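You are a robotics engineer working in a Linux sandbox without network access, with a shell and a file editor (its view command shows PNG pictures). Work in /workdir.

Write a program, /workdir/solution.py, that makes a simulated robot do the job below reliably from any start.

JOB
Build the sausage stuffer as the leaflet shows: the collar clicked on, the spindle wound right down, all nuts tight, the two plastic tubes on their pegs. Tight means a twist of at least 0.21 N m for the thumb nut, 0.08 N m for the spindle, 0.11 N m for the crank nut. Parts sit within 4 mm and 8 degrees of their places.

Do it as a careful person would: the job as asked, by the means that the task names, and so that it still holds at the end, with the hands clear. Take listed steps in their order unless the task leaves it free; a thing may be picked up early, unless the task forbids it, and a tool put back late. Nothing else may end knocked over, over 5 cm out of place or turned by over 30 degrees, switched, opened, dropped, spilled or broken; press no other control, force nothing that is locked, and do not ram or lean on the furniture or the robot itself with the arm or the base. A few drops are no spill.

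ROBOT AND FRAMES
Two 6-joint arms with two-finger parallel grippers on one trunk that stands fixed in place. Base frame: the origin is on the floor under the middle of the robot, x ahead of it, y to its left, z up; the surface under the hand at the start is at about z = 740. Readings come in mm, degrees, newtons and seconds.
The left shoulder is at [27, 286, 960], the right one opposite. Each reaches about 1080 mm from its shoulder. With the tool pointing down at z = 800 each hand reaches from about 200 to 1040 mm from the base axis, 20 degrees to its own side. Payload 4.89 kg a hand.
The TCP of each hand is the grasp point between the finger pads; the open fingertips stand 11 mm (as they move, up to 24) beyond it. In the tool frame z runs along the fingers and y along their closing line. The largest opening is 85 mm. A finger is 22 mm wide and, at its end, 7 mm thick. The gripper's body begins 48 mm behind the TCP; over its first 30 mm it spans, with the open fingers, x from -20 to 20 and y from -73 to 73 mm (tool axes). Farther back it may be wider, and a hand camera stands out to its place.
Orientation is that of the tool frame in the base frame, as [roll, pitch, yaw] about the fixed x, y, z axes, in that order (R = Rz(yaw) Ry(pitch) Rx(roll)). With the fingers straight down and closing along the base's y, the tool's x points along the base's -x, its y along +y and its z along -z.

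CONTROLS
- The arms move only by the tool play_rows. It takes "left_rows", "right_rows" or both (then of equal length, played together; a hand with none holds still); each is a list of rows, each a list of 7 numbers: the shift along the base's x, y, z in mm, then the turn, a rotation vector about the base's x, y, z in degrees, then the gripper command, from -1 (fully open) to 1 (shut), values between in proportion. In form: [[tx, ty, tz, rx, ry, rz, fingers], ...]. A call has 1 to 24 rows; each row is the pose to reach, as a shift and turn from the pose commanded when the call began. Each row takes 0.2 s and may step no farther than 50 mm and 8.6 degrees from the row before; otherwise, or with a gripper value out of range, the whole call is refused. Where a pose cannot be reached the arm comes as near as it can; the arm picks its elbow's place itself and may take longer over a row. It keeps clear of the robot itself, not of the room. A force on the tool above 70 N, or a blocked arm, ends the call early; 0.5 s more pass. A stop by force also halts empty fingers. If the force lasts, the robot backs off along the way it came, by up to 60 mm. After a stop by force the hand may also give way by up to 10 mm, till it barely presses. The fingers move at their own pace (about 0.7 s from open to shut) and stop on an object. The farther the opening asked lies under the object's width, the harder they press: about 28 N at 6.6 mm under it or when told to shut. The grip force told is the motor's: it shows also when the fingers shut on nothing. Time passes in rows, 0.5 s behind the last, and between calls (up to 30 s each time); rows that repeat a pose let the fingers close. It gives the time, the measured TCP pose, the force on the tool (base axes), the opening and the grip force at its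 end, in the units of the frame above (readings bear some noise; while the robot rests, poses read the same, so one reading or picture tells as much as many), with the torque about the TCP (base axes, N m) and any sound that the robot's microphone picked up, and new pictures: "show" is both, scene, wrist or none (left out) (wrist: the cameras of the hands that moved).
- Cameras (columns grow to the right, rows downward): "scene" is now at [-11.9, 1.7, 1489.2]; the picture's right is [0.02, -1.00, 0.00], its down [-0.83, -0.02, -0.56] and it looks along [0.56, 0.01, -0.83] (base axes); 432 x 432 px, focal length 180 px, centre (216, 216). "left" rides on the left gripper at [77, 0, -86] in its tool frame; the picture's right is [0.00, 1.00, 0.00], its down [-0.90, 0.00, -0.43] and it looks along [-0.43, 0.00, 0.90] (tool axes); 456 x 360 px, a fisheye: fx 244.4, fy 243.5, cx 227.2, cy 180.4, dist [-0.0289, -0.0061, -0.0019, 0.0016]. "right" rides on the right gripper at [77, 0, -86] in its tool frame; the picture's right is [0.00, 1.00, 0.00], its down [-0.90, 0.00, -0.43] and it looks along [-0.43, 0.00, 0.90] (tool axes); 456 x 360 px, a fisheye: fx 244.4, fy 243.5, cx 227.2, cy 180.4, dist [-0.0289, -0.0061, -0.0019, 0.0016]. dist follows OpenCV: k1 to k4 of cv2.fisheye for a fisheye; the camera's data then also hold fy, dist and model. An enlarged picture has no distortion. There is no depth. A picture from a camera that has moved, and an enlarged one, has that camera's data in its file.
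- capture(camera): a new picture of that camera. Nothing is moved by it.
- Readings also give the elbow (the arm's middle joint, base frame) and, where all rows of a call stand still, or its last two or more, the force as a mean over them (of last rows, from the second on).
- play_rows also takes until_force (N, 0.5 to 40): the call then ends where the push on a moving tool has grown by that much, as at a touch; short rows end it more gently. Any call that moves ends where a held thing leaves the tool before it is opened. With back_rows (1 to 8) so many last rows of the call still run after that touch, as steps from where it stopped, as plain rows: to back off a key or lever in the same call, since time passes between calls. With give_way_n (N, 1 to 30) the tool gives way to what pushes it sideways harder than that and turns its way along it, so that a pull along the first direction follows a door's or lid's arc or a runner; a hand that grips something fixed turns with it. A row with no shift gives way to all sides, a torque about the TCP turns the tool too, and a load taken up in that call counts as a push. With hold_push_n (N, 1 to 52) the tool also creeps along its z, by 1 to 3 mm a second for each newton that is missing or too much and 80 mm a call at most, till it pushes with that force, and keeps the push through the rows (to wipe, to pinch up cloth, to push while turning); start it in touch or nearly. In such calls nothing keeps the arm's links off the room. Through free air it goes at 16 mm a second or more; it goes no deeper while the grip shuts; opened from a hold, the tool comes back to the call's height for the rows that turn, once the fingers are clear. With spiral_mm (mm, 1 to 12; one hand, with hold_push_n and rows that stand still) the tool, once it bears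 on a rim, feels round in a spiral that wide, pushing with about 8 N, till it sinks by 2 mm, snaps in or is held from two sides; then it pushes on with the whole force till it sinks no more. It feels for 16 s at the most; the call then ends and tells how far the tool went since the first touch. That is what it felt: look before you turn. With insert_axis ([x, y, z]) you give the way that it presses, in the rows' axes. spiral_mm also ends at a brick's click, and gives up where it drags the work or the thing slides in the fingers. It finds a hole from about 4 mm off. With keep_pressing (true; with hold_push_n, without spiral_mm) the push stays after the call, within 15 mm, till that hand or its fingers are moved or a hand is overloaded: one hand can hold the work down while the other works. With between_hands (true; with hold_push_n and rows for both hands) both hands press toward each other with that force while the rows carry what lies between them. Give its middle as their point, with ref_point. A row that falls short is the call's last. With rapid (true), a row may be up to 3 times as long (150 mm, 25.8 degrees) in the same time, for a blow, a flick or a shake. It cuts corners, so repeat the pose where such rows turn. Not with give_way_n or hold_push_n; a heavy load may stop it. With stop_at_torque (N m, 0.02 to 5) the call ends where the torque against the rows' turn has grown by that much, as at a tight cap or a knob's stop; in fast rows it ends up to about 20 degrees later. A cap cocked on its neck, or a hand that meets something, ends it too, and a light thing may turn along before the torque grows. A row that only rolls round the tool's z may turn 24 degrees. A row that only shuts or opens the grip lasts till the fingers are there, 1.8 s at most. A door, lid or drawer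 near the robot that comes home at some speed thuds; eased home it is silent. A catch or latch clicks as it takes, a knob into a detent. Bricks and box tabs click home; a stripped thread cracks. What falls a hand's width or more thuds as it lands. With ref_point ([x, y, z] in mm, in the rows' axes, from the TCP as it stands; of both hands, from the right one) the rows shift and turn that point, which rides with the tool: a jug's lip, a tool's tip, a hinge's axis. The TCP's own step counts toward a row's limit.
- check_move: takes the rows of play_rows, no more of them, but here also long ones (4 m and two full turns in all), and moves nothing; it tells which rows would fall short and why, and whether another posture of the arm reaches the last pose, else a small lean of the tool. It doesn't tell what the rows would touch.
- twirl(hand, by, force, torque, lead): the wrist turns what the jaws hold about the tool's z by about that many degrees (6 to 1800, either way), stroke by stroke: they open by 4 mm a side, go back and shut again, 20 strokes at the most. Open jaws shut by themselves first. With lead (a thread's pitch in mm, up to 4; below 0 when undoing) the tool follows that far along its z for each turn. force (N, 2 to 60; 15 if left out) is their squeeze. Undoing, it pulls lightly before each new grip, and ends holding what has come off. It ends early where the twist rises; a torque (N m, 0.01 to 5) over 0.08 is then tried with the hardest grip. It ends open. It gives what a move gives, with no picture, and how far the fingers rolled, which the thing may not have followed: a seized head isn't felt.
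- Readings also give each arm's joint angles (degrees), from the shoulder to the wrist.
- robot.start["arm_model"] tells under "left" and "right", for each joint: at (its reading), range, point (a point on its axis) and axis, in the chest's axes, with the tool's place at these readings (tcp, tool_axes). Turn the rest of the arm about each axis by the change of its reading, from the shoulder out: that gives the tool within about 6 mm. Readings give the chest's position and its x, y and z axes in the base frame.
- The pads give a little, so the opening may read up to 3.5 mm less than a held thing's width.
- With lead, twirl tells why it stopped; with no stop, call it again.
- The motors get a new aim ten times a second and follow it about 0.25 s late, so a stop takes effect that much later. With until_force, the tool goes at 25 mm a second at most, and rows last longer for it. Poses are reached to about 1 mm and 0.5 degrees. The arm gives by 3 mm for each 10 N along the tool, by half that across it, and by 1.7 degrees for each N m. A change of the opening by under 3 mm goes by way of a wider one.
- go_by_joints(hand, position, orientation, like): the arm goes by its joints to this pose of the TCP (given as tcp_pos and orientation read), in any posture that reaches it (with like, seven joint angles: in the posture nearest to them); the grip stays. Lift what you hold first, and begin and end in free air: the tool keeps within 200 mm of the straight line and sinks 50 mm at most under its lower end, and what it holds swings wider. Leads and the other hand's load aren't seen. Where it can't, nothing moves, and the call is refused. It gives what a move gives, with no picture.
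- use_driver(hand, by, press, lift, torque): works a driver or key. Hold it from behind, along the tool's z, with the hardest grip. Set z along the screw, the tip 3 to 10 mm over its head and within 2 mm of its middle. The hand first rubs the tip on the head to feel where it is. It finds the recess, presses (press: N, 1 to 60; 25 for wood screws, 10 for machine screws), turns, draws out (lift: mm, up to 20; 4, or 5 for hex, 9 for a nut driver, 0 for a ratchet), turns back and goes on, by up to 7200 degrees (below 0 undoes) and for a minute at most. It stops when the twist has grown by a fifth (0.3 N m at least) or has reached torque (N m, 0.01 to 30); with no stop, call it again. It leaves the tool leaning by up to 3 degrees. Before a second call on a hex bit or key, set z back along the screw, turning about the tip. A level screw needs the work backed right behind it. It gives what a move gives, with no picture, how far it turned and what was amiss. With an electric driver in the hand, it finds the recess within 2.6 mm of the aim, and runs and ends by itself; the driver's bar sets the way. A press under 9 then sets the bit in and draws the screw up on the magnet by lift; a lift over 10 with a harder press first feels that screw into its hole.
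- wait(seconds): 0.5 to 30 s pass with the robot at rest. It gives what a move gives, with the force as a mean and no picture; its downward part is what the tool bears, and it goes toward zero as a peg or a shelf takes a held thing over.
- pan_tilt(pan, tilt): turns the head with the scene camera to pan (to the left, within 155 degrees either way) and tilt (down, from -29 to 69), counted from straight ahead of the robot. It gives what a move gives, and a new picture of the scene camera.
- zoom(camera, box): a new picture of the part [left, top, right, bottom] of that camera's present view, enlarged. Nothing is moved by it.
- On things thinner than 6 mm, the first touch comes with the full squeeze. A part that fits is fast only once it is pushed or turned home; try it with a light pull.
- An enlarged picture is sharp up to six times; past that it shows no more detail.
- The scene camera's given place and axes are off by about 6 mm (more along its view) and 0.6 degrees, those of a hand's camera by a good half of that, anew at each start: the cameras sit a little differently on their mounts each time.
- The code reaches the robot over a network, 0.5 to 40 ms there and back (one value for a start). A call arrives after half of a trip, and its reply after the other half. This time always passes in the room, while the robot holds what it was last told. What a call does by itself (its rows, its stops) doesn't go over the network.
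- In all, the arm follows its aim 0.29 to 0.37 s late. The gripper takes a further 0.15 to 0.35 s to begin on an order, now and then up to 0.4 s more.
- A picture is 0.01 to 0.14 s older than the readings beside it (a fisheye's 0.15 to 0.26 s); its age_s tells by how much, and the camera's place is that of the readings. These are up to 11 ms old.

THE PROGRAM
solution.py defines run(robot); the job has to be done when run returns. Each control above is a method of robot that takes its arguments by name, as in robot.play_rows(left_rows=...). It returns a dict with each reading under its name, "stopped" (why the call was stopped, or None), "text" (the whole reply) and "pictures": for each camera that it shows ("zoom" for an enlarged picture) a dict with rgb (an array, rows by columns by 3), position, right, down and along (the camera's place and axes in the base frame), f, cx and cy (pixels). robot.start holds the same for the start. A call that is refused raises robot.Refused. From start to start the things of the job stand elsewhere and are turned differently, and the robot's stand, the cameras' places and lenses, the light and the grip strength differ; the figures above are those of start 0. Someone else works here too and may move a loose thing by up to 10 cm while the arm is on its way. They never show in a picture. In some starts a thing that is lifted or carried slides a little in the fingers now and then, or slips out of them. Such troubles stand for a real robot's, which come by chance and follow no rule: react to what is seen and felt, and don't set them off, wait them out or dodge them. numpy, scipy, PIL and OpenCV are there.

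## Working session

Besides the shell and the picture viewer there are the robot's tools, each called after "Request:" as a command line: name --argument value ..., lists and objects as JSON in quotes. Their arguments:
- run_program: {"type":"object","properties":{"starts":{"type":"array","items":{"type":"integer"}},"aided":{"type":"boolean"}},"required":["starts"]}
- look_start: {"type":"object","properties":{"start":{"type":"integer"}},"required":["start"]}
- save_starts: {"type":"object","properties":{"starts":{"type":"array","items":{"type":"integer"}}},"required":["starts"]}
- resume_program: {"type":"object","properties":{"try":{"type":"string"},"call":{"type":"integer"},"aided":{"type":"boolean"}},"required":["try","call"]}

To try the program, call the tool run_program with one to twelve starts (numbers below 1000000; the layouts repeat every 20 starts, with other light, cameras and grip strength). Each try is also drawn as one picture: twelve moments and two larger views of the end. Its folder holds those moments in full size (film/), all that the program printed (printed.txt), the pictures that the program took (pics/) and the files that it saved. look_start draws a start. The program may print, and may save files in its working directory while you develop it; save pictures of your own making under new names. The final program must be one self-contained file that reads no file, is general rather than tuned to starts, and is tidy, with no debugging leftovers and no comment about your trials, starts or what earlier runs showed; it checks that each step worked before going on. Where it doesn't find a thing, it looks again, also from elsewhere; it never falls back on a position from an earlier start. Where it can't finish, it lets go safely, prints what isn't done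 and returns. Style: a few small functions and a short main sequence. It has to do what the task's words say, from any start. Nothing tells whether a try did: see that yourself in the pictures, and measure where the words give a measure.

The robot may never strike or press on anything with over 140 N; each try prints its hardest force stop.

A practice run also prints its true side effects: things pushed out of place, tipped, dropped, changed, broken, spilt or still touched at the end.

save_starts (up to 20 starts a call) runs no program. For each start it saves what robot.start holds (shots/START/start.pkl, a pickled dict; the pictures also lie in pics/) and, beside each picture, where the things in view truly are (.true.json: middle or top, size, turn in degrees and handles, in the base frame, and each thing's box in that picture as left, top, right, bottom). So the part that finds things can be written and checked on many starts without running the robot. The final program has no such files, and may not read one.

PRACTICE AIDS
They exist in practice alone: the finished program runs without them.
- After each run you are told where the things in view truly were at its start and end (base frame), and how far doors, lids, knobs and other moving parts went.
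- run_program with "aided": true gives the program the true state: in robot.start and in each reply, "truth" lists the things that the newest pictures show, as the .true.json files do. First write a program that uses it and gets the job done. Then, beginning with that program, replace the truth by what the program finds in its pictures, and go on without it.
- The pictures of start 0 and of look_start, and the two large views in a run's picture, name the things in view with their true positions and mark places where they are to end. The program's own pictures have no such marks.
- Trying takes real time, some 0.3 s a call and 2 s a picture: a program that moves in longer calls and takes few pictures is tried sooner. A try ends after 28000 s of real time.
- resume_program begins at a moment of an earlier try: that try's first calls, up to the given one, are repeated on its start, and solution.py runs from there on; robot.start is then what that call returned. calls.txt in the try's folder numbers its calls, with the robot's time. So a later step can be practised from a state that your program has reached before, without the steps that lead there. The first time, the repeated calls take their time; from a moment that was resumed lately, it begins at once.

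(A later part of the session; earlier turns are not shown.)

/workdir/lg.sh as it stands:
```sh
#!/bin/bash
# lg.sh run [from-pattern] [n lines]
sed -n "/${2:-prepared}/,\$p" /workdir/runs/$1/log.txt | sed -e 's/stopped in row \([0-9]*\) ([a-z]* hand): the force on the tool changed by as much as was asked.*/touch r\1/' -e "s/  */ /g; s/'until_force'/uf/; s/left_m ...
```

```bash
cd /workdir; ls runs/021_start1/film runs/021_start2/film; ls runs/021_start1/pics | grep png | tr '\n' ' '; ./lg.sh 021_start1 "===== 4" 400 170 | grep -n "sup 0.[3-9]" | tail; ./lg.sh 021_start2 "===== 4" 400 170 | tail -50 | grep -v " check"
```

```text
runs/021_start1/film:
00_0s.png
01_17s.png
02_46s.png
03_79s.png
04_134s.png
05_174s.png
06_233s.png
07_294s.png
08_369s.png
09_466s.png
10_590s.png
11_721s.png

runs/021_start2/film:
00_0s.png
01_17s.png
02_45s.png
03_79s.png
04_132s.png
05_170s.png
06_214s.png
07_284s.png
08_355s.png
09_445s.png
10_550s.png
11_677s.png
000_left.png 000_right.png 000_scene.png 006_scene.png 007_zoom.png 008_scene.png 009_zoom.png 014_zoom.png 017_zoom.png 021_zoom.png 024_zoom.png 028_zoom.png 032_zoom.png 035_zoom.png 039_zoom.png 046_zoom.png 049_zoom.png 053_zoom.png 056_zoom.png 060_zoom.png 064_zoom.png 067_zoom.png 071_zoom.png 078_zoom.png 081_zoom.png 085_zoom.png 092_zoom.png 093_zoom.png 110_zoom.png 113_zoom.png 117_zoom.png 120_zoom.png 123_zoom.png 130_zoom.png 131_zoom.png 145_zoom.png 148_zoom.png 151_zoom.png 155_zoom.png 158_zoom.png 165_zoom.png 166_zoom.png 179_zoom.png 182_zoom.png 186_zoom.png 189_zoom.png 192_zoom.png 199_zoom.png 200_zoom.png 214_zoom.png 217_zoom.png 220_zoom.png 224_zoom.png 227_zoom.png 234_zoom.png 238_zoom.png 241_zoom.png 244_zoom.png 247_zoom.png 251_zoom.png 254_zoom.png 257_zoom.png 260_zoom.png 263_zoom.png 267_zoom.png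 270_zoom.png 273_zoom.png 276_zoom.png 279_zoom.png 284_zoom.png 287_zoom.png 295_zoom.png 298_zoom.png 306_zoom.png 309_zoom.png 317_zoom.png 320_zoom.png 328_zoom.png 331_zoom.png 334_zoom.png 337_zoom.png 340_zoom.png 345_zoom.png 348_zoom.png 352_zoom.png 355_zoom.png 358_zoom.png 362_zoom.png 365_zoom.png 368_zoom.png 371_zoom.png 374_zoom.png 377_zoom.png 380_zoom.png 388_zoom.png 391_zoom.png 399_zoom.png 402_zoom.png 405_zoom.png 408_zoom.png 411_zoom.png 415_zoom.png 418_zoom.png 50: 254 423.8 fit#68 measure SEAL sup 0.40 moved [0.5 1.7 1. 1.3 4.6 3.8] at [ 671.5 -148.6 755.4] tilt 4.3
61: 264 452.0 fit#69 measure SEAL sup 0.33 moved [-1.5 0.7 0.9 -3.8 -0.9 1.3] at [ 670. -147.8 756.4] tilt 6.4
73: 274 478.2 fit#71 measure SEAL sup 0.38 moved [-1.1 1.6 1.6 3.2 9.1 -1. ] at [ 669. -146.3 758. ] tilt 12.2
74: 274 478.2 fit#72 measure SEAL sup 0.38 moved [-1. -0.1 1.1 -2.8 7.4 1.6] at [ 669.1 -147.4 754.8] tilt 11.8
85: 284 508.6 fit#73 measure SEAL sup 0.32 moved [ 0.2 -0.4 -0.8 1. 2.4 -5.7] at [ 669.1 -146.7 757.2] tilt 14.5
122: 335 607.6 fit#83 find SEAL sup 0.46 moved [ 0.1 0.2 -2.5 -2.1 2.9 3.4] at [ 668.9 -150.2 759.8] tilt 14.9
126: 341 619.8 fit#84 measure SEAL sup 0.31 moved [ 1.2 -0.3 -3.3 -1.9 -2.3 0.8] at [ 670.1 -150.5 756.5] tilt 14.3
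138: 351 651.5 fit#86 measure SEAL sup 0.34 moved [ 1. -0.2 4.1 -4.6 -2.5 1.3] at [ 671.1 -150.7 760.6] tilt 16.6
139: 351 651.5 fit#87 measure SEAL sup 0.34 moved [ 0.3 2.7 6. 5.1 -0.9 -0.5] at [ 670.4 -147.2 759.8] tilt 8.7
160: 376 708.3 fit#92 measure SEAL sup 0.85 moved [-6.2 2.9 -1.7 1.7 -1.6 -0.5] at [ 666.2 -147.4 746.8] tilt 17.6
 321 582.4 > recover
 322 583.8 2r [0. 0. 0. 0. 0. 0.] l -> [421.1 58.6 781.6] F [ 0.2 -0.6 0.2] w 47.4 0.0 
 323 585.1 3r [-8.6 9.1 32.7 0. 0. 0. ] l -> [412.1 68.5 815. ] F [0.1 1.1 0. ] w 47.7 0.0 
 323 585.1 > locate seal
 325 589.6 18r [ 14.6 10.8 99.6 5.9 -17.9 -87.4] l -> [426.8 78.7 914.3] F [ 0. 0.6 -0.2] w 47.7 0.0 
 328 594.1 18r [-26.5 -27.2 0.3 0.2 0. 90.1] l -> [400. 51.5 915.6] F [-0.5 0.7 0.5] w 47.7 0.1 
 329 594.1 fit#114 measure SEAL sup 0.79 moved [-0.1 -0.2 0.3 0. 0.8 0.1] at [428.2 50.9 754.6] tilt 20.4
 329 594.1 > take seal
 329 594.1 > approach seal
 331 597.7 8r [ 14.3 14.9 -105. -14.7 8.3 -3.8] l -> [413.2 65.9 809.6] F [-0.4 -0.6 -0.2] w 40.9 0.1 
 331 597.7 grip cost 3.0 lean 20 open 41 back 35 room 5 left
 332 597.7 fit#115 take SEAL sup 0.90 moved [ 0. 0. 0. 0. -0.4 0. ] at [428.3 51. 754.6] tilt 20.6
 332 597.7 fit#116 take SEAL sup 0.76 moved [-0. 0.1 0.1 -0.1 -0.4 -0. ] at [428.2 51. 754.7] tilt 20.7
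 333 600.6 9r [ 9.1 -8.5 -31.8 -0.2 -0.4 0.2] l {uf: 4.0} -> [424.2 58.4 778.6] F [-0.5 -1.4 1.7] w 41.3 0.9 
 334 602.1 2r [0. 0. 0. 0. 0. 0.] l -> [424.1 58.4 778.3] F [-0.3 -0.7 -0.1] w 60.5 0.1 
 334 602.1 TROUBLE take the fingers missed it
 334 602.1 > recover
 335 603.6 2r [0. 0. 0. 0. 0. 0.] l -> [424.1 58.4 778.2] F [-0.1 0.4 -0.3] w 69.5 0.0 
 336 604.9 3r [-8.4 9. 32.7 0. 0. 0. ] l -> [415.1 67.3 810.6] F [-0.1 0. -0.9] w 69.5 0.0 
 336 604.9 > locate seal
 338 609.4 18r [ 11.5 11.8 104.3 5.4 -17.4 -85.9] l -> [426.5 79.2 915.1] F [ 1. 0.5 -0.8] w 69.5 0.0 
 341 613.9 18r [-26.3 -27.9 -0.2 0.1 -0.2 90. ] l -> [400.6 51.2 914.2] F [0.7 0.9 0.2] w 69.5 0.0 
 342 613.9 fit#117 measure SEAL sup 0.06 moved [ 2.6 -2. 3.3 6.3 2.2 -0.5] at [430.8 49. 758. ] tilt 14.8
 342 613.9 fit#118 measure SEAL sup 0.11 moved [-1.1 0.5 1.4 -0.4 1.5 -0.9] at [428.4 35.2 773.4] tilt 33.0
 344 619.9 21r [ 51.8 53.2 73.5 4.1 2.7 -115. ] l -> [453. 103.7 988.3] F [-0.3 0.8 -0.1] w 69.5 0.1 
 347 623.7 15r [-66.7 -11.7 -0.6 0. -0.1 70. ] l -> [385.2 92.2 987.3] F [-0.4 0.4 -0.9] w 69.5 0.0 
 350 627.6 15r [ -9.8 -66.6 0.4 -0.1 -0.3 70. ] l -> [375.7 25.8 988. ] F [-0.7 0. -0.4] w 69.5 0.1 
 351 627.6 fit#119 find SEAL sup 0.38 moved [ 0.3 -2.3 -3.9 -1.5 1.6 0.7] at [513.9 -28. 751.7] tilt 7.4
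 351 627.6 SEARCH seal [428.2 51. 749.6] 130 -> [513.9 -28. 751.7]
 353 634.5 24r [ 134.3 -64.4 -73.9 8.1 9.8 -129. ] l -> [510.4 -38.6 914.2] F [-0.3 -0.5 0.3] w 69.5 0.1 
 356 639.6 21r [ 40.9 20.7 -4.5 8.3 8.8 119.3] l -> [550.4 -17.6 909.8] F [ 0.6 -0.1 -0.2] w 69.5 0.0 
 357 639.6 fit#120 measure SEAL sup 0.40 moved [-1.3 0.8 3.4 1.5 2.1 2.2] at [512.6 -27.2 755.1] tilt 5.0
 357 639.6 fit#121 measure SEAL sup 0.58 moved [-3.2 1.1 4.4 0.5 14.7 -2.8] at [509.4 -24.9 754.1] tilt 6.1
 357 639.6 > take seal
 357 639.6 > approach seal
 359 650.0 21r [-150.4 537.6 179.8 0.6 -1.9 -15.1] l -> [ 397.7 521.5 1090.1] F [ 0.7 -0.2 -0.8] w 69.5 0.1 
 359 650.0 TROUBLE approach there is no room to grip it
 359 650.0 > recover
 359 650.0 > locate seal
 361 660.2 21r [ 149.9 -536.5 -178. -0.2 1.8 15.1] l -> [549.4 -17. 911.8] F [ 0. 0.3 -0.1] w 69.5 0.0 
 364 665.3 21r [ -43.2 -18.7 4.7 -8.3 -8.5 -119.3] l -> [506.2 -35.9 916.2] F [ 0. -0.4 0.2] w 69.5 0.1 
 365 665.3 fit#122 measure SEAL sup 0.28 moved [0.3 0.3 4.3 5.4 8. 1.8] at [509.7 -24.6 758.4] tilt 13.4
 365 665.3 fit#123 measure SEAL sup 0.34 moved [ -0.1 1.1 1.6 4. -10.4 -7.2] at [511.3 -24.7 759.2] tilt 3.1
 365 665.3 > take seal
 365 665.3 > approach seal
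 367 677.4 24r [-106.2 555.9 173.4 7.4 5.6 104.1] l -> [ 401.5 520.1 1090.4] F [ 0.1 0.4 -0.1] w 69.5 0.3 
 367 677.4 TROUBLE approach there is no room to grip it
 367 677.4 > recover
 367 677.4 FAILED seal [10.8 0.1 -7.8] tilt 3.1 323s cpu 54
 367 677.4 > finish
```

View /workdir/runs/021_start2/film.png

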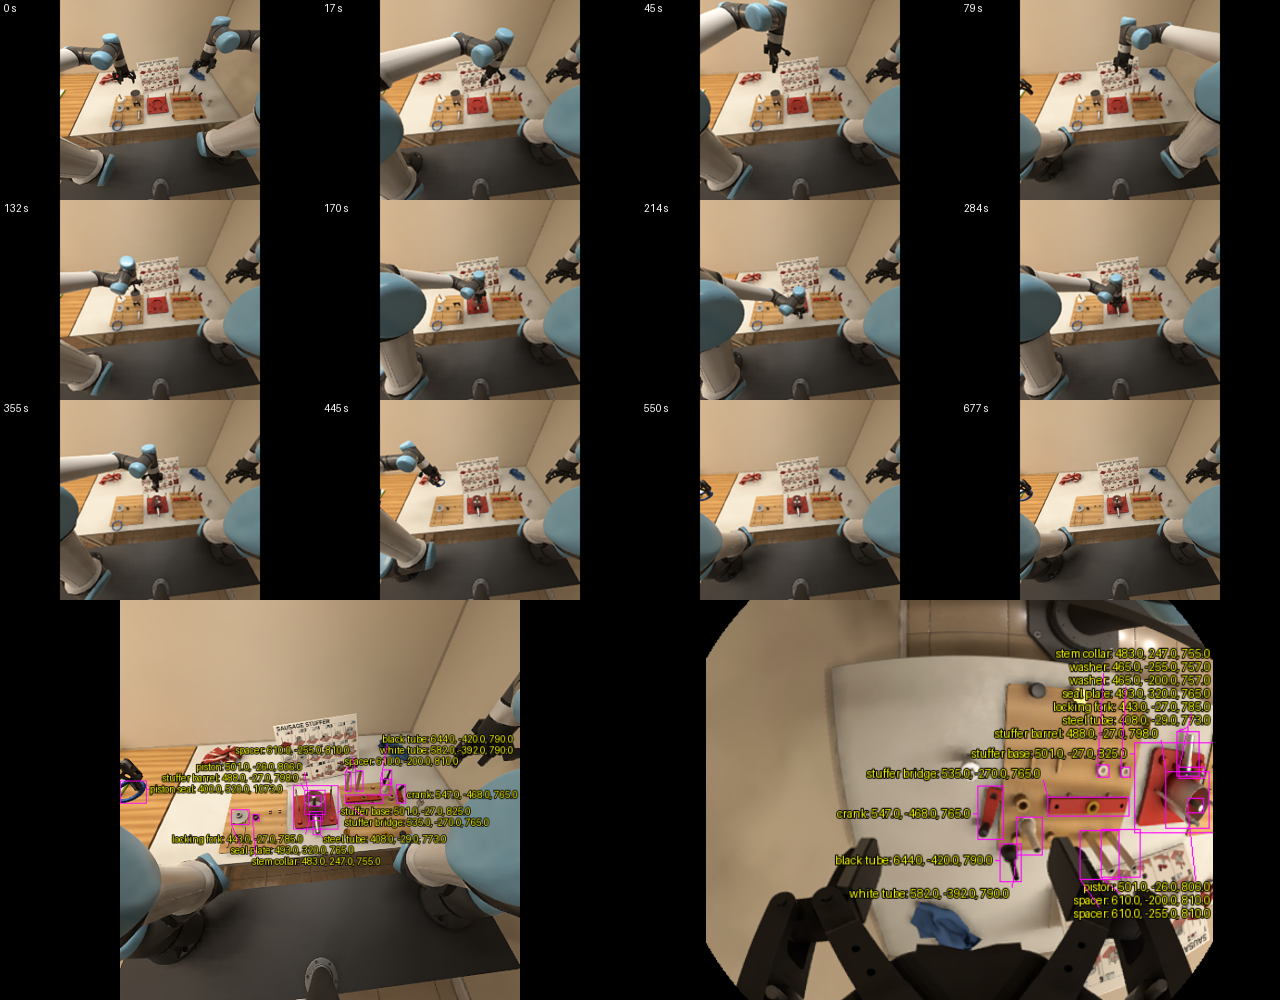

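```bash
cd /workdir; ls; wc -l src/*
```

```text
build.py
dev
dev.py
lg.sh
mont.py
pics
py.sh
runs
shots
solution.py
src
start0
v
  228 src/a_geometry.py
   62 src/b_parts.py
  149 src/c_vision.py
  164 src/d_finding.py
  256 src/e_robot.py
  131 src/f_things.py
  180 src/g_bench.py
  134 src/h_choosing.py
  274 src/i_work.py
 1578 total
```

```bash
cd /workdir; cat src/a_geometry.py src/b_parts.py
```

```text
"""Builds the sausage stuffer of the leaflet.

Every part is known as a small solid model. The head camera finds the parts, the hand cameras
fit the models' edges to measure them on the table, in the fingers and in place, and each
grip and each insertion is chosen for its clearance and checked by touch and by sight.
"""
import dataclasses
import functools
import heapq
import itertools

import cv2
import numpy as np
from scipy.spatial import KDTree
from scipy.spatial.transform import Rotation

inv, norm = np.linalg.inv, np.linalg.norm


# ---------------------------------------------------------------- poses

def shift(x=0.0, y=0.0, z=0.0):
    pose = np.eye(4)
    pose[:3, 3] = x, y, z
    return pose


def pose_of(position, axes):
    pose = shift(*position)
    pose[:3, :3] = axes
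    return pose


def turn(order, *degrees):
    angles = degrees if len(order) > 1 else degrees[0]
    return pose_of((0, 0, 0), Rotation.from_euler(order, angles, degrees=True).as_matrix())


def apply(pose, points):
    return np.asarray(points) @ pose[:3, :3].T + pose[:3, 3]


def unit(vectors):
    return vectors / (norm(vectors, axis=-1, keepdims=True) + 1e-12)


def nudged(pose, step):
    """The pose shifted by step[:3] and turned about its origin by the rotation vector step[3:]."""
    return pose_of(pose[:3, 3] + step[:3], cv2.Rodrigues(np.radians(step[3:]))[0] @ pose[:3, :3])


def step_to(start, end):
    rotation = Rotation.from_matrix(end[:3, :3] @ start[:3, :3].T)
    return np.r_[end[:3, 3] - start[:3, 3], rotation.as_rotvec(degrees=True)]


def angle(a, b):
    return np.degrees(np.arccos(np.clip(unit(np.asarray(a, float)) @ unit(np.asarray(b, float)), -1, 1)))


def heading(vector):
    return np.degrees(np.arctan2(vector[1], vector[0]))


def best_first(options, *costs):
    """The options with their summed costs, cheapest first; a cost is asked only while the option may be the best."""
    heap = [(0.0, 0.0, 0, k) for k in range(len(options))]
    while heap:
        _, total, asked, k = heapq.heappop(heap)
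        if asked == len(costs):
            yield options[k], total
        elif (cost := costs[asked](*options[k])) < np.inf:
            heapq.heappush(heap, (total + cost - 0.3 * asked, total + cost, asked + 1, k))


UP = np.array([0.0, 0.0, 1.0])
DOWN = turn("y", 180)


# ---------------------------------------------------------------- solids

def circle(radius, x=0.0, y=0.0, first=0, last=360):
    angles = np.radians(np.linspace(first, last, int(abs(last - first) / 10) + 1))
    return [(x + radius * np.cos(a), y + radius * np.sin(a)) for a in angles]


def oblong(length, width, x=0.0, y=0.0, rounding=0.0):
    corners = enumerate(((1, 1), (-1, 1), (-1, -1), (1, -1)))
    return [point for k, (i, j) in corners
            for point in circle(rounding, x + i * (length / 2 - rounding), y + j * (width / 2 - rounding),
                                90 * k, 90 * k + 90)]


def trace(loop, spacing):
    """Evenly spaced points round a closed outline, and its direction at each."""
    closed = np.vstack([loop, loop[:1]])
    sides = np.diff(closed, axis=0)
    ends = np.r_[0, np.cumsum(norm(sides, axis=1))]
    count = max(int(ends[-1] / spacing), 8)
    along = (np.arange(count) + 0.5) * ends[-1] / count
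    side = np.searchsorted(ends, along) - 1
    return closed[side] + unit(sides[side]) * (along - ends[side])[:, None], unit(sides[side])


def corners(loop):
    before, after = unit(loop - np.roll(loop, 1, 0)), unit(np.roll(loop, -1, 0) - loop)
    return loop[(before * after).sum(1) < 0.9]


def at_height(flat, z):
    return np.column_stack([flat, np.broadcast_to(z, len(flat))])


class Solid:
    """A turned piece (one loop of r, z) or, with a span of z, a flat one (outline and holes in x, y)."""
    GRAIN = 4

    def __init__(self, colour, *loops, span=None, at=np.eye(4), spacing=2.0):
        loops = [np.array(loop, float) for loop in loops]
        self.loops = [loop[norm(loop - np.roll(loop, 1, 0), axis=1) > 1e-6] for loop in loops]
        self.colour, self.span, self.at, self.spacing = colour, span, at, spacing
        low, high = self.loops[0].min(0), self.loops[0].max(0)
        if span:
            self.box = np.array([[*low, span[0]], [*high, span[1]]])
        else:
            self.box = np.array([[-high[0], -high[0], low[1]], [high[0], high[0], high[1]]])
        self.origin = low - 1
        section = np.zeros(((high - low + 2) * self.GRAIN).astype(int)[::-1], np.uint8)
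        cv2.fillPoly(section, [np.rint((loop - self.origin) * self.GRAIN).astype(int) for loop in self.loops], 1)
        self.section = cv2.erode(section, np.ones((5, 5), np.uint8)) > 0
        self.edges, self.tangents, self.skin = self._flat() if span else self._turned()

    def _flat(self):
        edges, tangents, skin = [], [], []
        levels = np.linspace(*self.span, int((self.span[1] - self.span[0]) / self.spacing) + 2)
        for loop in self.loops:
            points, directions = trace(loop, self.spacing)
            edges += [at_height(points, z) for z in self.span]
            tangents += [at_height(directions, 0)] * 2
            skin += [at_height(points, z) for z in levels]
            for z in levels[1:-1]:
                edges.append(at_height(corners(loop), z))
                tangents.append(np.tile(UP, (len(edges[-1]), 1)))
        stride = int(self.spacing * self.GRAIN)
        face = np.argwhere(self.section[::stride, ::stride])[:, ::-1] * stride / self.GRAIN + self.origin
        return np.vstack(edges), np.vstack(tangents), np.vstack(skin + [at_height(face, z) for z in self.span])

    def _turned(self):
        def ring(r, z):
            angles = np.linspace(0, 2 * np.pi, int(2 * np.pi * r / self.spacing) + 6, endpoint=False)
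            return at_height(r * np.column_stack([np.cos(angles), np.sin(angles)]), z)

        points, directions = trace(self.loops[0], self.spacing)
        wall = (np.abs(directions[:, 1]) > 0.3) & (points[:, 0] > 0)
        self.wall = points[wall], directions[wall]
        edges = np.vstack([ring(r, z) for r, z in corners(self.loops[0]) if r > 0])
        return edges, unit(np.cross(UP, edges)), np.vstack([ring(r, z) for r, z in points if r > 0])

    def contour(self, eye):
        """Points and directions of the creases and, on a turned piece, of the outline seen from the eye."""
        points, tangents = [self.edges], [self.tangents]
        if not self.span:
            eye = apply(inv(self.at), eye)
            (r, z), (dr, dz) = self.wall[0].T, self.wall[1].T
            cosine = (r + (eye[2] - z) * dr / dz) / (np.hypot(*eye[:2]) + 1e-9)
            seen = np.abs(cosine) < 0.95
            for side in (1, -1):
                angles = np.arctan2(eye[1], eye[0]) + side * np.arccos(cosine[seen])
                outward = np.column_stack([np.cos(angles), np.sin(angles)])
                points.append(at_height(outward * r[seen, None], z[seen]))
                tangents.append(at_height(outward * dr[seen, None], dz[seen]))
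        return apply(self.at, np.vstack(points)), np.vstack(tangents) @ self.at[:3, :3].T

    def hides(self, points, eye):
        """Which of the points this piece hides from the eye."""
        starts = apply(inv(self.at), points)
        rays = unit(apply(inv(self.at), eye) - starts) + 1e-9
        crossings = (self.box[:, None] + np.array([0.4, -0.4])[:, None, None] - starts) / rays
        near, far = np.maximum(crossings.min(0).max(1), 0.8), crossings.max(0).min(1)
        hit = far > near
        if hit.any():
            fractions = np.linspace(0, 1, int((far - near)[hit].max() / 1.2) + 2)
            along = near[hit, None] + (far - near)[hit, None] * fractions
            x, y, z = starts[hit].T[:, :, None] + along * rays[hit].T[:, :, None]
            u, v = (x, y) if self.span else (np.maximum(np.hypot(x, y), 0.8), z)
            column = ((u - self.origin[0]) * self.GRAIN + 0.5).astype(int).clip(0, self.section.shape[1] - 1)
            row = ((v - self.origin[1]) * self.GRAIN + 0.5).astype(int).clip(0, self.section.shape[0] - 1)
            hit[hit] = self.section[row, column].any(1)
        return hit


class Model:
    """The shape of a thing, as a list of solids."""

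    def __init__(self, *solids):
        self.solids = solids
        self.skin = np.vstack([apply(solid.at, solid.skin) for solid in solids])
        self.colours = np.concatenate([[solid.colour] * len(solid.skin) for solid in solids])
        self.middle = (self.skin.min(0) + self.skin.max(0)) / 2
        self.radius = norm(self.skin - self.middle, axis=1).max()

    def hides(self, pose, points, eye):
        points, eye = apply(inv(pose), points), apply(inv(pose), eye)
        hidden = np.zeros(len(points), bool)
        in_line = norm(np.cross(unit(eye - points), self.middle - points), axis=1) < self.radius + 2
        for solid in self.solids:
            asked = in_line & ~hidden
            if asked.any():
                hidden[asked] = solid.hides(points[asked], eye)
        return hidden

    def contour(self, pose, eye):
        pieces = [solid.contour(apply(inv(pose), eye)) for solid in self.solids]
        points, tangents = (np.vstack(column) for column in zip(*pieces))
        return apply(pose, points), tangents @ pose[:3, :3].T


def rod(colour, *profile, **options):
    """A turned piece without a bore."""
    return Solid(colour, [(0, profile[0][1]), *profile, (0, profile[-1][1])], **options)


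def sleeve(colour, inner, outer, bottom, top, **options):
    return Solid(colour, [(inner, bottom), (outer, bottom), (outer, top), (inner, top)], **options)


def block(colour, length, width, x, y, bottom, top, **options):
    return Solid(colour, oblong(length, width, x, y), span=(bottom, top), **options)


# ---------------------------------------------------------------- the things of the job

DECK = 16.0
ROD_Y = 74.0
SIDES = (1, -1)
SPOUTWARD = turn("y", -90)


def tube(colour, radius):
    return Model(Solid(colour, [(11.3, 0), (17.8, 0), (17.8, 2.8), (13.8, 2.8), (13.8, 22.8), (radius, 32.8),
                                (radius, 84.7), (radius - 1.5, 84.7), (radius - 1.5, 32.8), (11.3, 22)]))


def guide(side):
    return [(x, side * y) for x, y in ((-63.9, 22.2), (-63.9, 33.7), (-51.4, 33.7), (-51.4, 22.2), (-54.8, 22.2),
                                       (-54.8, 30.6), (-60.5, 30.6), (-60.5, 22.2))]


def board(rails, *holders):
    return Model(Solid("wood", oblong(320, 278.5, rounding=8), span=(0, 8), spacing=4), *holders,
                 *(block("wood", length, 7, x, y + apart * side, 8, 16, spacing=3)
                   for length, x, y, apart in rails for side in SIDES))


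BASE = Model(
    Solid("red", oblong(183, 195.1, rounding=14), span=(0.5, DECK), spacing=4),
    Solid("red", circle(51.05, first=-166.4, last=166.4) + circle(46, first=164.9, last=-164.9), span=(DECK, 32.2)),
    *(Solid("red", guide(side), span=(DECK, 36)) for side in SIDES),
    *(rod("red", (10.5, DECK), (10.5, 31.3), at=shift(-68, 73 * side)) for side in SIDES),
    *(rod("steel", (3.9, DECK), (3.9, 169.8), (3, 171.2), at=shift(0, ROD_Y * side)) for side in SIDES))
BARREL = Model(Solid("steel", [(0, 0), (45, 0), (45, 84.7), (43, 84.7), (43, 2.5), (0, 2.5)], spacing=3),
               sleeve("steel", 8.9, 10.2, 44, 71.2, at=shift(z=17.7) @ SPOUTWARD))
STEEL_TUBE, WHITE_TUBE, BLACK_TUBE = tube("steel", 10), tube("white", 7.4), tube("black", 5.05)
FORK = Model(Solid("black", [(-29.4, 0), (-14.9, 0), (-14.9, 34.2), (14.9, 34.2), (14.9, 0), (29.4, 0), (29.4, 57.6),
                             (-29.4, 57.6)], span=(-1.85, 1.85), at=turn("xyz", 90, 0, 90)))
PISTON = Model(rod("white", (40.9, 0), (40.9, 7.4), (33, 7.4), (33, 15), (7.85, 15), (7.85, 90.5), (6.9, 91.6)))
SEAL = Model(sleeve("blue", 33.7, 41.2, 0, 7.8))
PLATE = Model(Solid("steel", [(9, 0), (38.6, 0), (38.6, 2.7), (13.85, 2.7), (13.85, 17.8), (9, 17.8)]))
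COLLAR = Model(sleeve("black", 8.55, 13.3, 0, 13.6, spacing=1.5))
SPACER = Model(sleeve("steel", 4.75, 7.9, 0, 124.7))
BRIDGE = Model(Solid("red", oblong(29.8, 175.8), circle(9), *(circle(4.6, 0, ROD_Y * side) for side in SIDES),
                     span=(0, 11.7)),
               sleeve("brass", 7.9, 13.4, 1, 18.8))
WASHER = Model(sleeve("steel", 5.1, 10.5, 0, 2.9, spacing=1.2))
THUMB_NUT = Model(Solid("brass", [(4.75, 0), (7.6, 0), (7.6, 4.7), (14.7, 4.7), (14.7, 14.6), (4.75, 14.6)], spacing=1.5))
SPINDLE = Model(rod("steel", (6.8, 0), (6.8, 61), (14.65, 61), (14.65, 75)),
                Solid("steel", oblong(9.6, 9.6), span=(75, 86.6), spacing=1),
                rod("steel", (2.75, 86.6), (2.75, 97.6), spacing=1.2))
CRANK = Model(Solid("red", circle(6.3, -7.5, 7, 86, 180) + circle(6.3, -7.5, -7, 180, 274) + circle(7, 62.5, -2.3, -86, 0)
                    + circle(7, 62.5, 2.3, 0, 86), oblong(11.6, 11.6), span=(0, 11.5), spacing=1.5),
              rod("black", (6.3, 11.5), (8.4, 23.2), (9.2, 41.6), (8.4, 43.7), (7, 45.2), at=shift(60.2)))
CRANK_NUT = Model(rod("black", (13, 0), (12.9, 13.6), (11.3, 15.8), spacing=1.5))
LEFT_BOARD = board([(92, -93.2, 73.8, 29.7), (73, 9.4, 73.8, 25.2)], block("wood", 7, 16, -118, -106, 8, 15),
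                   *(block("wood", 9, 4, -49, -106 + 13.5 * side, 8, 12) for side in SIDES),
                   *(block("wood", 6, 12, 21 + 5.5 * side, y, 8, 20) for y in (-64, -108) for side in SIDES))
RIGHT_BOARD = board([(30, -19.8, 76.7, 27.5), (41, 50.8, 34.2, 44.9), (34, -23.5, -65.1, 25)],
                    *(rod("wood", (9.5, 8), (9.5, 24), at=shift(125.1, y)) for y in (-35.4, -105.2)),
                    *(rod("wood", (3.5, 8), (3.5, 24), at=shift(125.3, 76.7 + 27.5 * side)) for side in SIDES),
                    sleeve("wood", 7.6, 13, 8, 32.8, at=shift(45.5, -105.5)))
LEAFLET = Model(Solid("white", oblong(424, 304, 0, 152), span=(-2, 0), at=turn("xyz", 60, 0, -90), spacing=6))
```

```bash
cd /workdir; cat src/c_vision.py src/d_finding.py
```

```text
# ---------------------------------------------------------------- measuring in pictures

def camera_pose(picture):
    axes = np.column_stack([picture["right"], picture["down"], picture["along"]])
    return pose_of(picture["position"], Rotation.from_matrix(axes).as_matrix())


class View:
    """An undistorted picture with its camera. `screens` are shapes that may stand in its way."""

    def __init__(self, picture, error=np.zeros(7), screens=()):
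        self.picture, self.rgb, self.screens = picture, picture["rgb"], list(screens)
        self.centre = np.array([picture["cx"], picture["cy"]]) - 0.25
        self.correct(error)
        smooth = cv2.GaussianBlur(np.log(self.rgb.astype(np.float32) + 50), (0, 0), 0.8)
        self.slopes = [cv2.Sobel(smooth, cv2.CV_32F, *order, scale=1 / 8) for order in ((1, 0), (0, 1))]

    def correct(self, error):
        """Allows for the camera's error: a shift, a turn and a change of focal length in percent."""
        self.pose = camera_pose(self.picture) @ nudged(np.eye(4), error[:6])
        self.eye, self.f = self.pose[:3, 3], self.picture["f"] * (1 + error[6] / 100)

    def project(self, points):
        local = (points - self.eye) @ self.pose[:3, :3]
        return self.centre + self.f * local[..., :2] / np.maximum(local[..., 2:], 1)

    def frames(self, pixels):
        return ((pixels > 3) & (pixels < np.array(self.rgb.shape[1::-1]) - 4)).all(-1)

    def shows(self, points, shapes):
        """Which points lie in the picture and are hidden by none of the (model, pose) shapes."""
        seen = self.frames(self.project(points))
        for model, pose in [*shapes, *self.screens]:
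            if seen.any():
                seen[seen] = ~model.hides(pose, points[seen], self.eye)
        return seen

    def covered(self, shapes):
        """Which pixels the shapes cover."""
        covered = np.zeros(self.rgb.shape[:2], bool)
        for solid, pose in ((solid, pose) for model, pose in shapes for solid in model.solids):
            points = apply(pose @ solid.at, solid.skin)
            pixels = self.project(points)
            framed = self.frames(pixels)
            if framed.any():
                dots = np.zeros(covered.shape, np.uint8)
                dots[tuple(np.rint(pixels[framed, ::-1]).astype(int).T)] = 1
                grain = solid.spacing * self.f / np.median(norm(points[framed] - self.eye, axis=1))
                covered |= cv2.dilate(dots, np.ones((2 * int(0.7 * grain) + 3,) * 2, np.uint8)) > 0
        return covered

    def normals(self, points, tangents):
        along = unit(self.project(points + 0.1 * tangents) - self.project(points))
        return np.stack([-along[..., 1], along[..., 0]], -1)

    def edge_strength(self, pixels, normals):
        """How strongly the picture changes across, and not along, lines with these normals."""
        gx, gy = (cv2.remap(slope, pixels.astype(np.float32), None, cv2.INTER_LINEAR) for slope in self.slopes)
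        nx, ny = normals[:, None, None, 0], normals[:, None, None, 1]
        return np.maximum(norm(gx * nx + gy * ny, axis=-1) - norm(gy * nx - gx * ny, axis=-1), 0)

    def find_edges(self, points, tangents, reach):
        """For each point: the way that moves it across its edge, the way to the edge found (mm), and its weight."""
        pixels, normals = self.project(points), self.normals(points, tangents)
        local = (points - self.eye) @ self.pose[:3, :3]
        scale = local[:, 2] / self.f
        reach = max(reach / scale.mean(), 1.2)
        offsets = np.arange(-int(2.2 * reach) - 2, int(2.2 * reach) + 3)
        strength = self.edge_strength(pixels[:, None] + offsets[:, None] * normals[:, None], normals)
        before, here, after = strength[:, :-2], strength[:, 1:-1], strength[:, 2:]
        merit = np.where((here > before) & (here >= after), here ** 2 / (here ** 2 + EDGE ** 2), 0)
        best = np.arange(len(points)), (merit * np.exp(-0.5 * (offsets[1:-1] / reach) ** 2)).argmax(1)
        fraction = 0.5 * (before - after)[best] / np.minimum((before - 2 * here + after)[best], -1e-9)
        gap = offsets[1:-1][best[1]] + fraction.clip(-0.5, 0.5)
        across = at_height(normals, -(normals * local[:, :2]).sum(1) / local[:, 2]) @ self.pose[:3, :3].T
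        return across, gap * scale, merit[best] / (1 + (gap / reach) ** 2) ** 2


EDGE = 0.014
FREE = np.array([30, 30, 30, 30, 30, 30.0])
LEVEL = np.array([30, 30, 30, 0.01, 0.01, 30.0])


def visible_contour(model, pose, view, others=(), most=600):
    """The model's edge points that the view shows, in the model's own frame."""
    points, tangents = model.contour(pose, view.eye)
    chosen = np.flatnonzero(view.frames(view.project(points)))
    chosen = chosen[::len(chosen) // (2 * most) + 1]
    chosen = chosen[view.shows(points[chosen], [(model, pose), *others])]
    return apply(inv(pose), points[chosen]), tangents[chosen] @ pose[:3, :3]


def visible_contours(model, pose, views, others=()):
    contours = [(view, *visible_contour(model, pose, view, others)) for view in views]
    return [contour for contour in contours if len(contour[1]) > 8]


def lever(points, across, pivot):
    """How a small shift (mm) and turn about the pivot (degrees) move the points across their edges."""
    return np.hstack([across, np.radians(np.cross(points - pivot, across))])


def fit(model, pose, views, others=(), slack=FREE, reaches=(3, 1.5, 0.8, 0.4), axes=np.eye(3)):
    """Moves a model onto the edges in the views; `slack` is how far it may stray along and about `axes`.

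    Returns its pose and the share of its edges that were found.
    """
    start, support = pose, 0.0
    both = np.kron(np.eye(2), axes)
    stiffness = both @ np.diag(1 / slack ** 2) @ both.T
    for reach in reaches:
        contours = visible_contours(model, pose, views, others)
        for _ in range(3 if contours else 0):
            matrix, pull, weights = stiffness.copy(), stiffness @ step_to(pose, start), []
            for view, points, tangents in contours:
                points = apply(pose, points)
                across, gap, weight = view.find_edges(points, tangents @ pose[:3, :3].T, reach)
                rows = lever(points, across, pose[:3, 3])
                matrix += rows.T * weight @ rows / reach ** 2
                pull += rows.T @ (weight * gap) / reach ** 2
                weights.append(weight)
            pose = nudged(pose, np.linalg.solve(matrix + 0.02 * np.eye(6) / reach ** 2, pull))
            support = np.concatenate(weights).mean()
    return pose, support


def calibrate(model, pose, views, slack=LEVEL):
    """Fits a thing's pose together with the error of the camera that took the views. Returns both."""
    start, error = pose, np.zeros(7)
    stiffness = 10 * np.diag(1 / np.r_[slack, 3, 3, 6, 0.4, 0.4, 0.4, 0.3] ** 2)
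    for reach in (8, 5, 3, 2, 1, 0.7, 0.5):
        contours = visible_contours(model, pose, views)
        for _ in range(4):
            matrix, pull = stiffness.copy(), stiffness @ np.r_[step_to(pose, start), -error]
            for view, points, tangents in contours:
                points = apply(pose, points)
                across, gap, weight = view.find_edges(points, tangents @ pose[:3, :3].T, reach)
                local, sideways = apply(inv(view.pose), points), across @ view.pose[:3, :3]
                rows = np.column_stack([lever(points, across, pose[:3, 3]), -lever(local, sideways, 0),
                                        (local * sideways)[:, :2].sum(1) / 100])
                matrix += rows.T * weight @ rows / reach ** 2
                pull += rows.T @ (weight * gap) / reach ** 2
            step = np.linalg.solve(matrix, pull)
            pose, error = nudged(pose, step[:6]), error + step[6:]
            for view in views:
                view.correct(error)
    return pose, error


# ---------------------------------------------------------------- finding things

MATERIALS = {  # mean and spread of brightness, redness and yellowness, against the table's white
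    "white": ((-0.1, 0.02, 0.03), (0.28, 0.05, 0.06)), "wood": ((-0.4, 0.2, 0.32), (0.25, 0.05, 0.07)),
    "red": ((-0.85, 0.75, 0.1), (0.4, 0.25, 0.13)), "brass": ((-0.6, 0.3, 0.75), (0.5, 0.15, 0.2)),
    "blue": ((-0.75, -0.3, -0.35), (0.35, 0.14, 0.14)), "black": ((-1.35, 0.1, 0.12), (0.38, 0.12, 0.15)),
    "steel": ((-0.45, 0.07, 0.09), (0.45, 0.1, 0.14))}
DIRECTIONS = 8


def edge_clues(view):
    """For each direction, how much each pixel looks like a sharp edge that runs that way."""
    (gx, gy), edges = view.slopes, []
    for way in np.arange(DIRECTIONS) * np.pi / DIRECTIONS:
        nx, ny = np.float32([np.cos(way), np.sin(way)])
        across, along = (np.sqrt(cv2.transform(slope * slope, np.ones((1, 3))))
                         for slope in (gx * nx + gy * ny, gy * nx - gx * ny))
        strength = np.maximum(across - along, 0)
        sharp = np.maximum(strength - 0.9 * cv2.GaussianBlur(strength, (0, 0), 2), 0) ** 2
        edges.append(cv2.GaussianBlur(sharp / (sharp + SHARP ** 2), (0, 0), 0.9))
    return 4 * (np.array(edges) - 0.5 * np.mean(edges, 0) - 0.12)


def colour_clues(rgb, white, bare):
    """For each material, how much more each pixel looks like it than like its surroundings."""
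    def tones(picture):
        r, g, b = np.log((picture + np.float32(8)) / np.float32(white + 8)).transpose(2, 0, 1)
        return (r + g + b) / 3, r - g, g - b

    def likeness(mean, spread):
        return (1 + sum(((t - m) / s) ** 2 for t, m, s in zip(tone, mean, spread)) / 8) ** -5 / np.prod(spread)

    tone = tones(cv2.GaussianBlur(rgb, (0, 0), 0.7))
    around = cv2.resize(cv2.medianBlur(cv2.resize(rgb, None, fx=0.2, fy=0.2), 21), rgb.shape[1::-1])
    odds = {name: likeness(*material) for name, material in MATERIALS.items()}
    odds["steel"] = 0.7 * odds["steel"] + 0.25 * odds["white"] + 0.05 * odds["wood"]
    usual = (0.4 * likeness(tones(around), (0.25, 0.05, 0.06)) + 0.5 * np.where(bare, odds["white"], odds["wood"])
             + 0.04 * sum(odds.values()))
    return 0.5 * np.log(np.array(list(odds.values())) / usual).clip(-2, 2).astype("f")


SHARP = 0.007


class Clues:
    """What speaks for and against an edge of each direction, and for each material, in each pixel of a view."""

    def __init__(self, view, white, grounds=(), shapes=()):
        self.view = view
        self.maps = np.concatenate([edge_clues(view), colour_clues(view.rgb, white, ~view.covered(grounds))])
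        self.maps[:, [0, -1]] = self.maps[:, :, [0, -1]] = 0
        self.explain([*view.screens, *shapes])
        for ground in grounds:
            self.explain_edges(*ground)

    def explain(self, shapes):
        """Blanks what known things cover."""
        self.maps[:, self.view.covered(shapes)] = 0

    def explain_edges(self, model, pose):
        """Blanks the edges of a known thing on which others may stand."""
        points, tangents = visible_contour(model, pose, self.view, most=3000)
        points, tangents = apply(pose, points), tangents @ pose[:3, :3].T
        ends = np.rint(np.stack([self.view.project(points + way * tangents) for way in (-2, 2)], 1)).astype("i")
        directions = self.directions(points, tangents)
        for way, edges in enumerate(self.maps[:DIRECTIONS]):
            near = list(ends[(directions - way + 1) % DIRECTIONS < 3])
            edges[(cv2.polylines(np.zeros(edges.shape, np.uint8), near, False, 1, 3) > 0) & (edges > 0)] = 0

    def directions(self, points, tangents):
        normals = self.view.normals(points, tangents)
        return np.rint(np.arctan2(normals[:, 1], normals[:, 0]) / np.pi * DIRECTIONS).astype(int) % DIRECTIONS

    def rate(self, model, poses, count):
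        """How well the model fits the picture at each of some poses that are much alike."""
        view, typical = self.view, poses[len(poses) // 2]
        sight = unit(apply(inv(typical), view.eye) - model.middle)
        points, tangents, materials = sketch(model, tuple(np.rint(4 * sight)), count)
        directions = self.directions(apply(typical, points[:len(tangents)]), tangents @ typical[:3, :3].T)
        shares = np.bincount(directions)[directions] ** -0.6
        weights = np.r_[shares / shares.sum(), np.full(len(materials), 1 / len(materials))].astype("f")
        lens = np.array([[view.f, 0, view.centre[0] + 0.5], [0, view.f, view.centre[1] + 0.5], [0, 0, 1]])
        matrices = (lens @ inv(view.pose)[:3] @ poses).astype("f").transpose(1, 0, 2)
        u, v, depth = matrices @ at_height(points, 1).T.astype("f")
        height, width = self.maps.shape[1:]
        column, row = (u / depth).clip(0, width - 1).astype("i"), (v / depth).clip(0, height - 1).astype("i")
        return self.maps.take((np.r_[directions, materials] * height + row) * width + column) @ weights


@functools.cache
def sketch(model, sight, count):
    """Some edge points with their directions and some surface points with their materials, seen from one side."""
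    sight = unit(np.array(sight))
    eye = model.middle + 500 * sight

    def spread_out(points):
        chosen = np.random.default_rng(0).permutation(len(points))[:600]
        chosen = chosen[~model.hides(np.eye(4), points[chosen], eye)]
        cells = np.rint(np.cross(points[chosen], sight) / (1 + model.radius / 20))
        return chosen[np.sort(np.unique(cells, axis=0, return_index=True)[1])]

    points, tangents = model.contour(np.eye(4), eye)
    edge, skin = spread_out(points)[:count], spread_out(model.skin)[:count // 2]
    materials = [DIRECTIONS + list(MATERIALS).index(colour) for colour in model.colours[skin]]
    return np.vstack([points[edge], model.skin[skin]]), tangents[edge], materials


def rate(model, poses, clues, count=120):
    return sum(clue.rate(model, poses, count) for clue in clues) / len(clues)


def resting(model, attitude):
    """The pose of a model in this attitude with its middle over the origin and its lowest point at its level."""
    return shift(*-apply(attitude, model.middle)[:2], -apply(attitude, model.skin)[:, 2].min()) @ attitude


def scan(model, attitudes, low, high, levels, clues, grain=4, count=8):
    """The best places between two corners for a model that stands on one of the levels in one of the attitudes."""
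    found = []
    tiles = [np.array_split(np.arange(a, b, grain), int((b - a) / 170) + 1) for a, b in zip(low, high)]
    for attitude in attitudes:
        rest = resting(model, attitude)
        for xs, ys in itertools.product(*tiles):
            places = np.stack(np.meshgrid(xs, ys, levels), -1).reshape(-1, 3)
            poses = np.tile(rest, (len(places), 1, 1))
            poses[:, :3, 3] += places
            likely = np.sort(np.argsort(rate(model, poses, clues, 14))[-len(poses) // 25:])
            poses, places = poses[likely], places[likely]
            scores = rate(model, poses, clues)
            for _ in range(2):
                best = scores.argmax()
                found.append((scores[best], poses[best].copy()))
                scores[np.abs(places - places[best]).max(1) < 17] = -9
    kept = []
    for _, pose in sorted(found, key=lambda entry: -entry[0]):
        if len(kept) < count and all(np.abs(apply(pose - other, model.skin[::50])).max() > 15 for other in kept):
            kept.append(pose)
    return kept


def climb(model, pose, clues, slack=np.array([3, 3, 3, 10, 10, 10])):
    """Improves a pose by trying ever smaller changes. Returns its score and the pose."""
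    random = np.random.default_rng(0)
    slack = slack * np.repeat([1, min(1, 25 / model.radius)], 3)
    for size in (1, 1, 1, 0.7, 0.7, 0.5, 0.3, 0.2):
        steps = size * slack * random.normal(size=(201, 6))
        steps[100] = 0
        poses = np.tile(pose, (len(steps), 1, 1))
        poses[:, :3, :3] = Rotation.from_rotvec(steps[:, 3:], degrees=True).as_matrix() @ pose[:3, :3]
        poses[:, :3, 3] += steps[:, :3] + (pose - poses)[:, :3, :3] @ model.middle
        scores = rate(model, poses, clues)
        pose = poses[scores.argmax()]
    return scores.max(), pose


def best_turn(detail, pose, views, others, angles):
    """The pose turned about its z so that a small detail of the thing lies on the most edges."""
    def evidence(turned):
        return sum((view.find_edges(apply(turned, points), tangents @ turned[:3, :3].T, 1)[2] - 0.3).sum()
                   for view, points, tangents in visible_contours(detail, turned, views, others))

    return max((pose @ turn("z", a) for a in angles), key=evidence)
```

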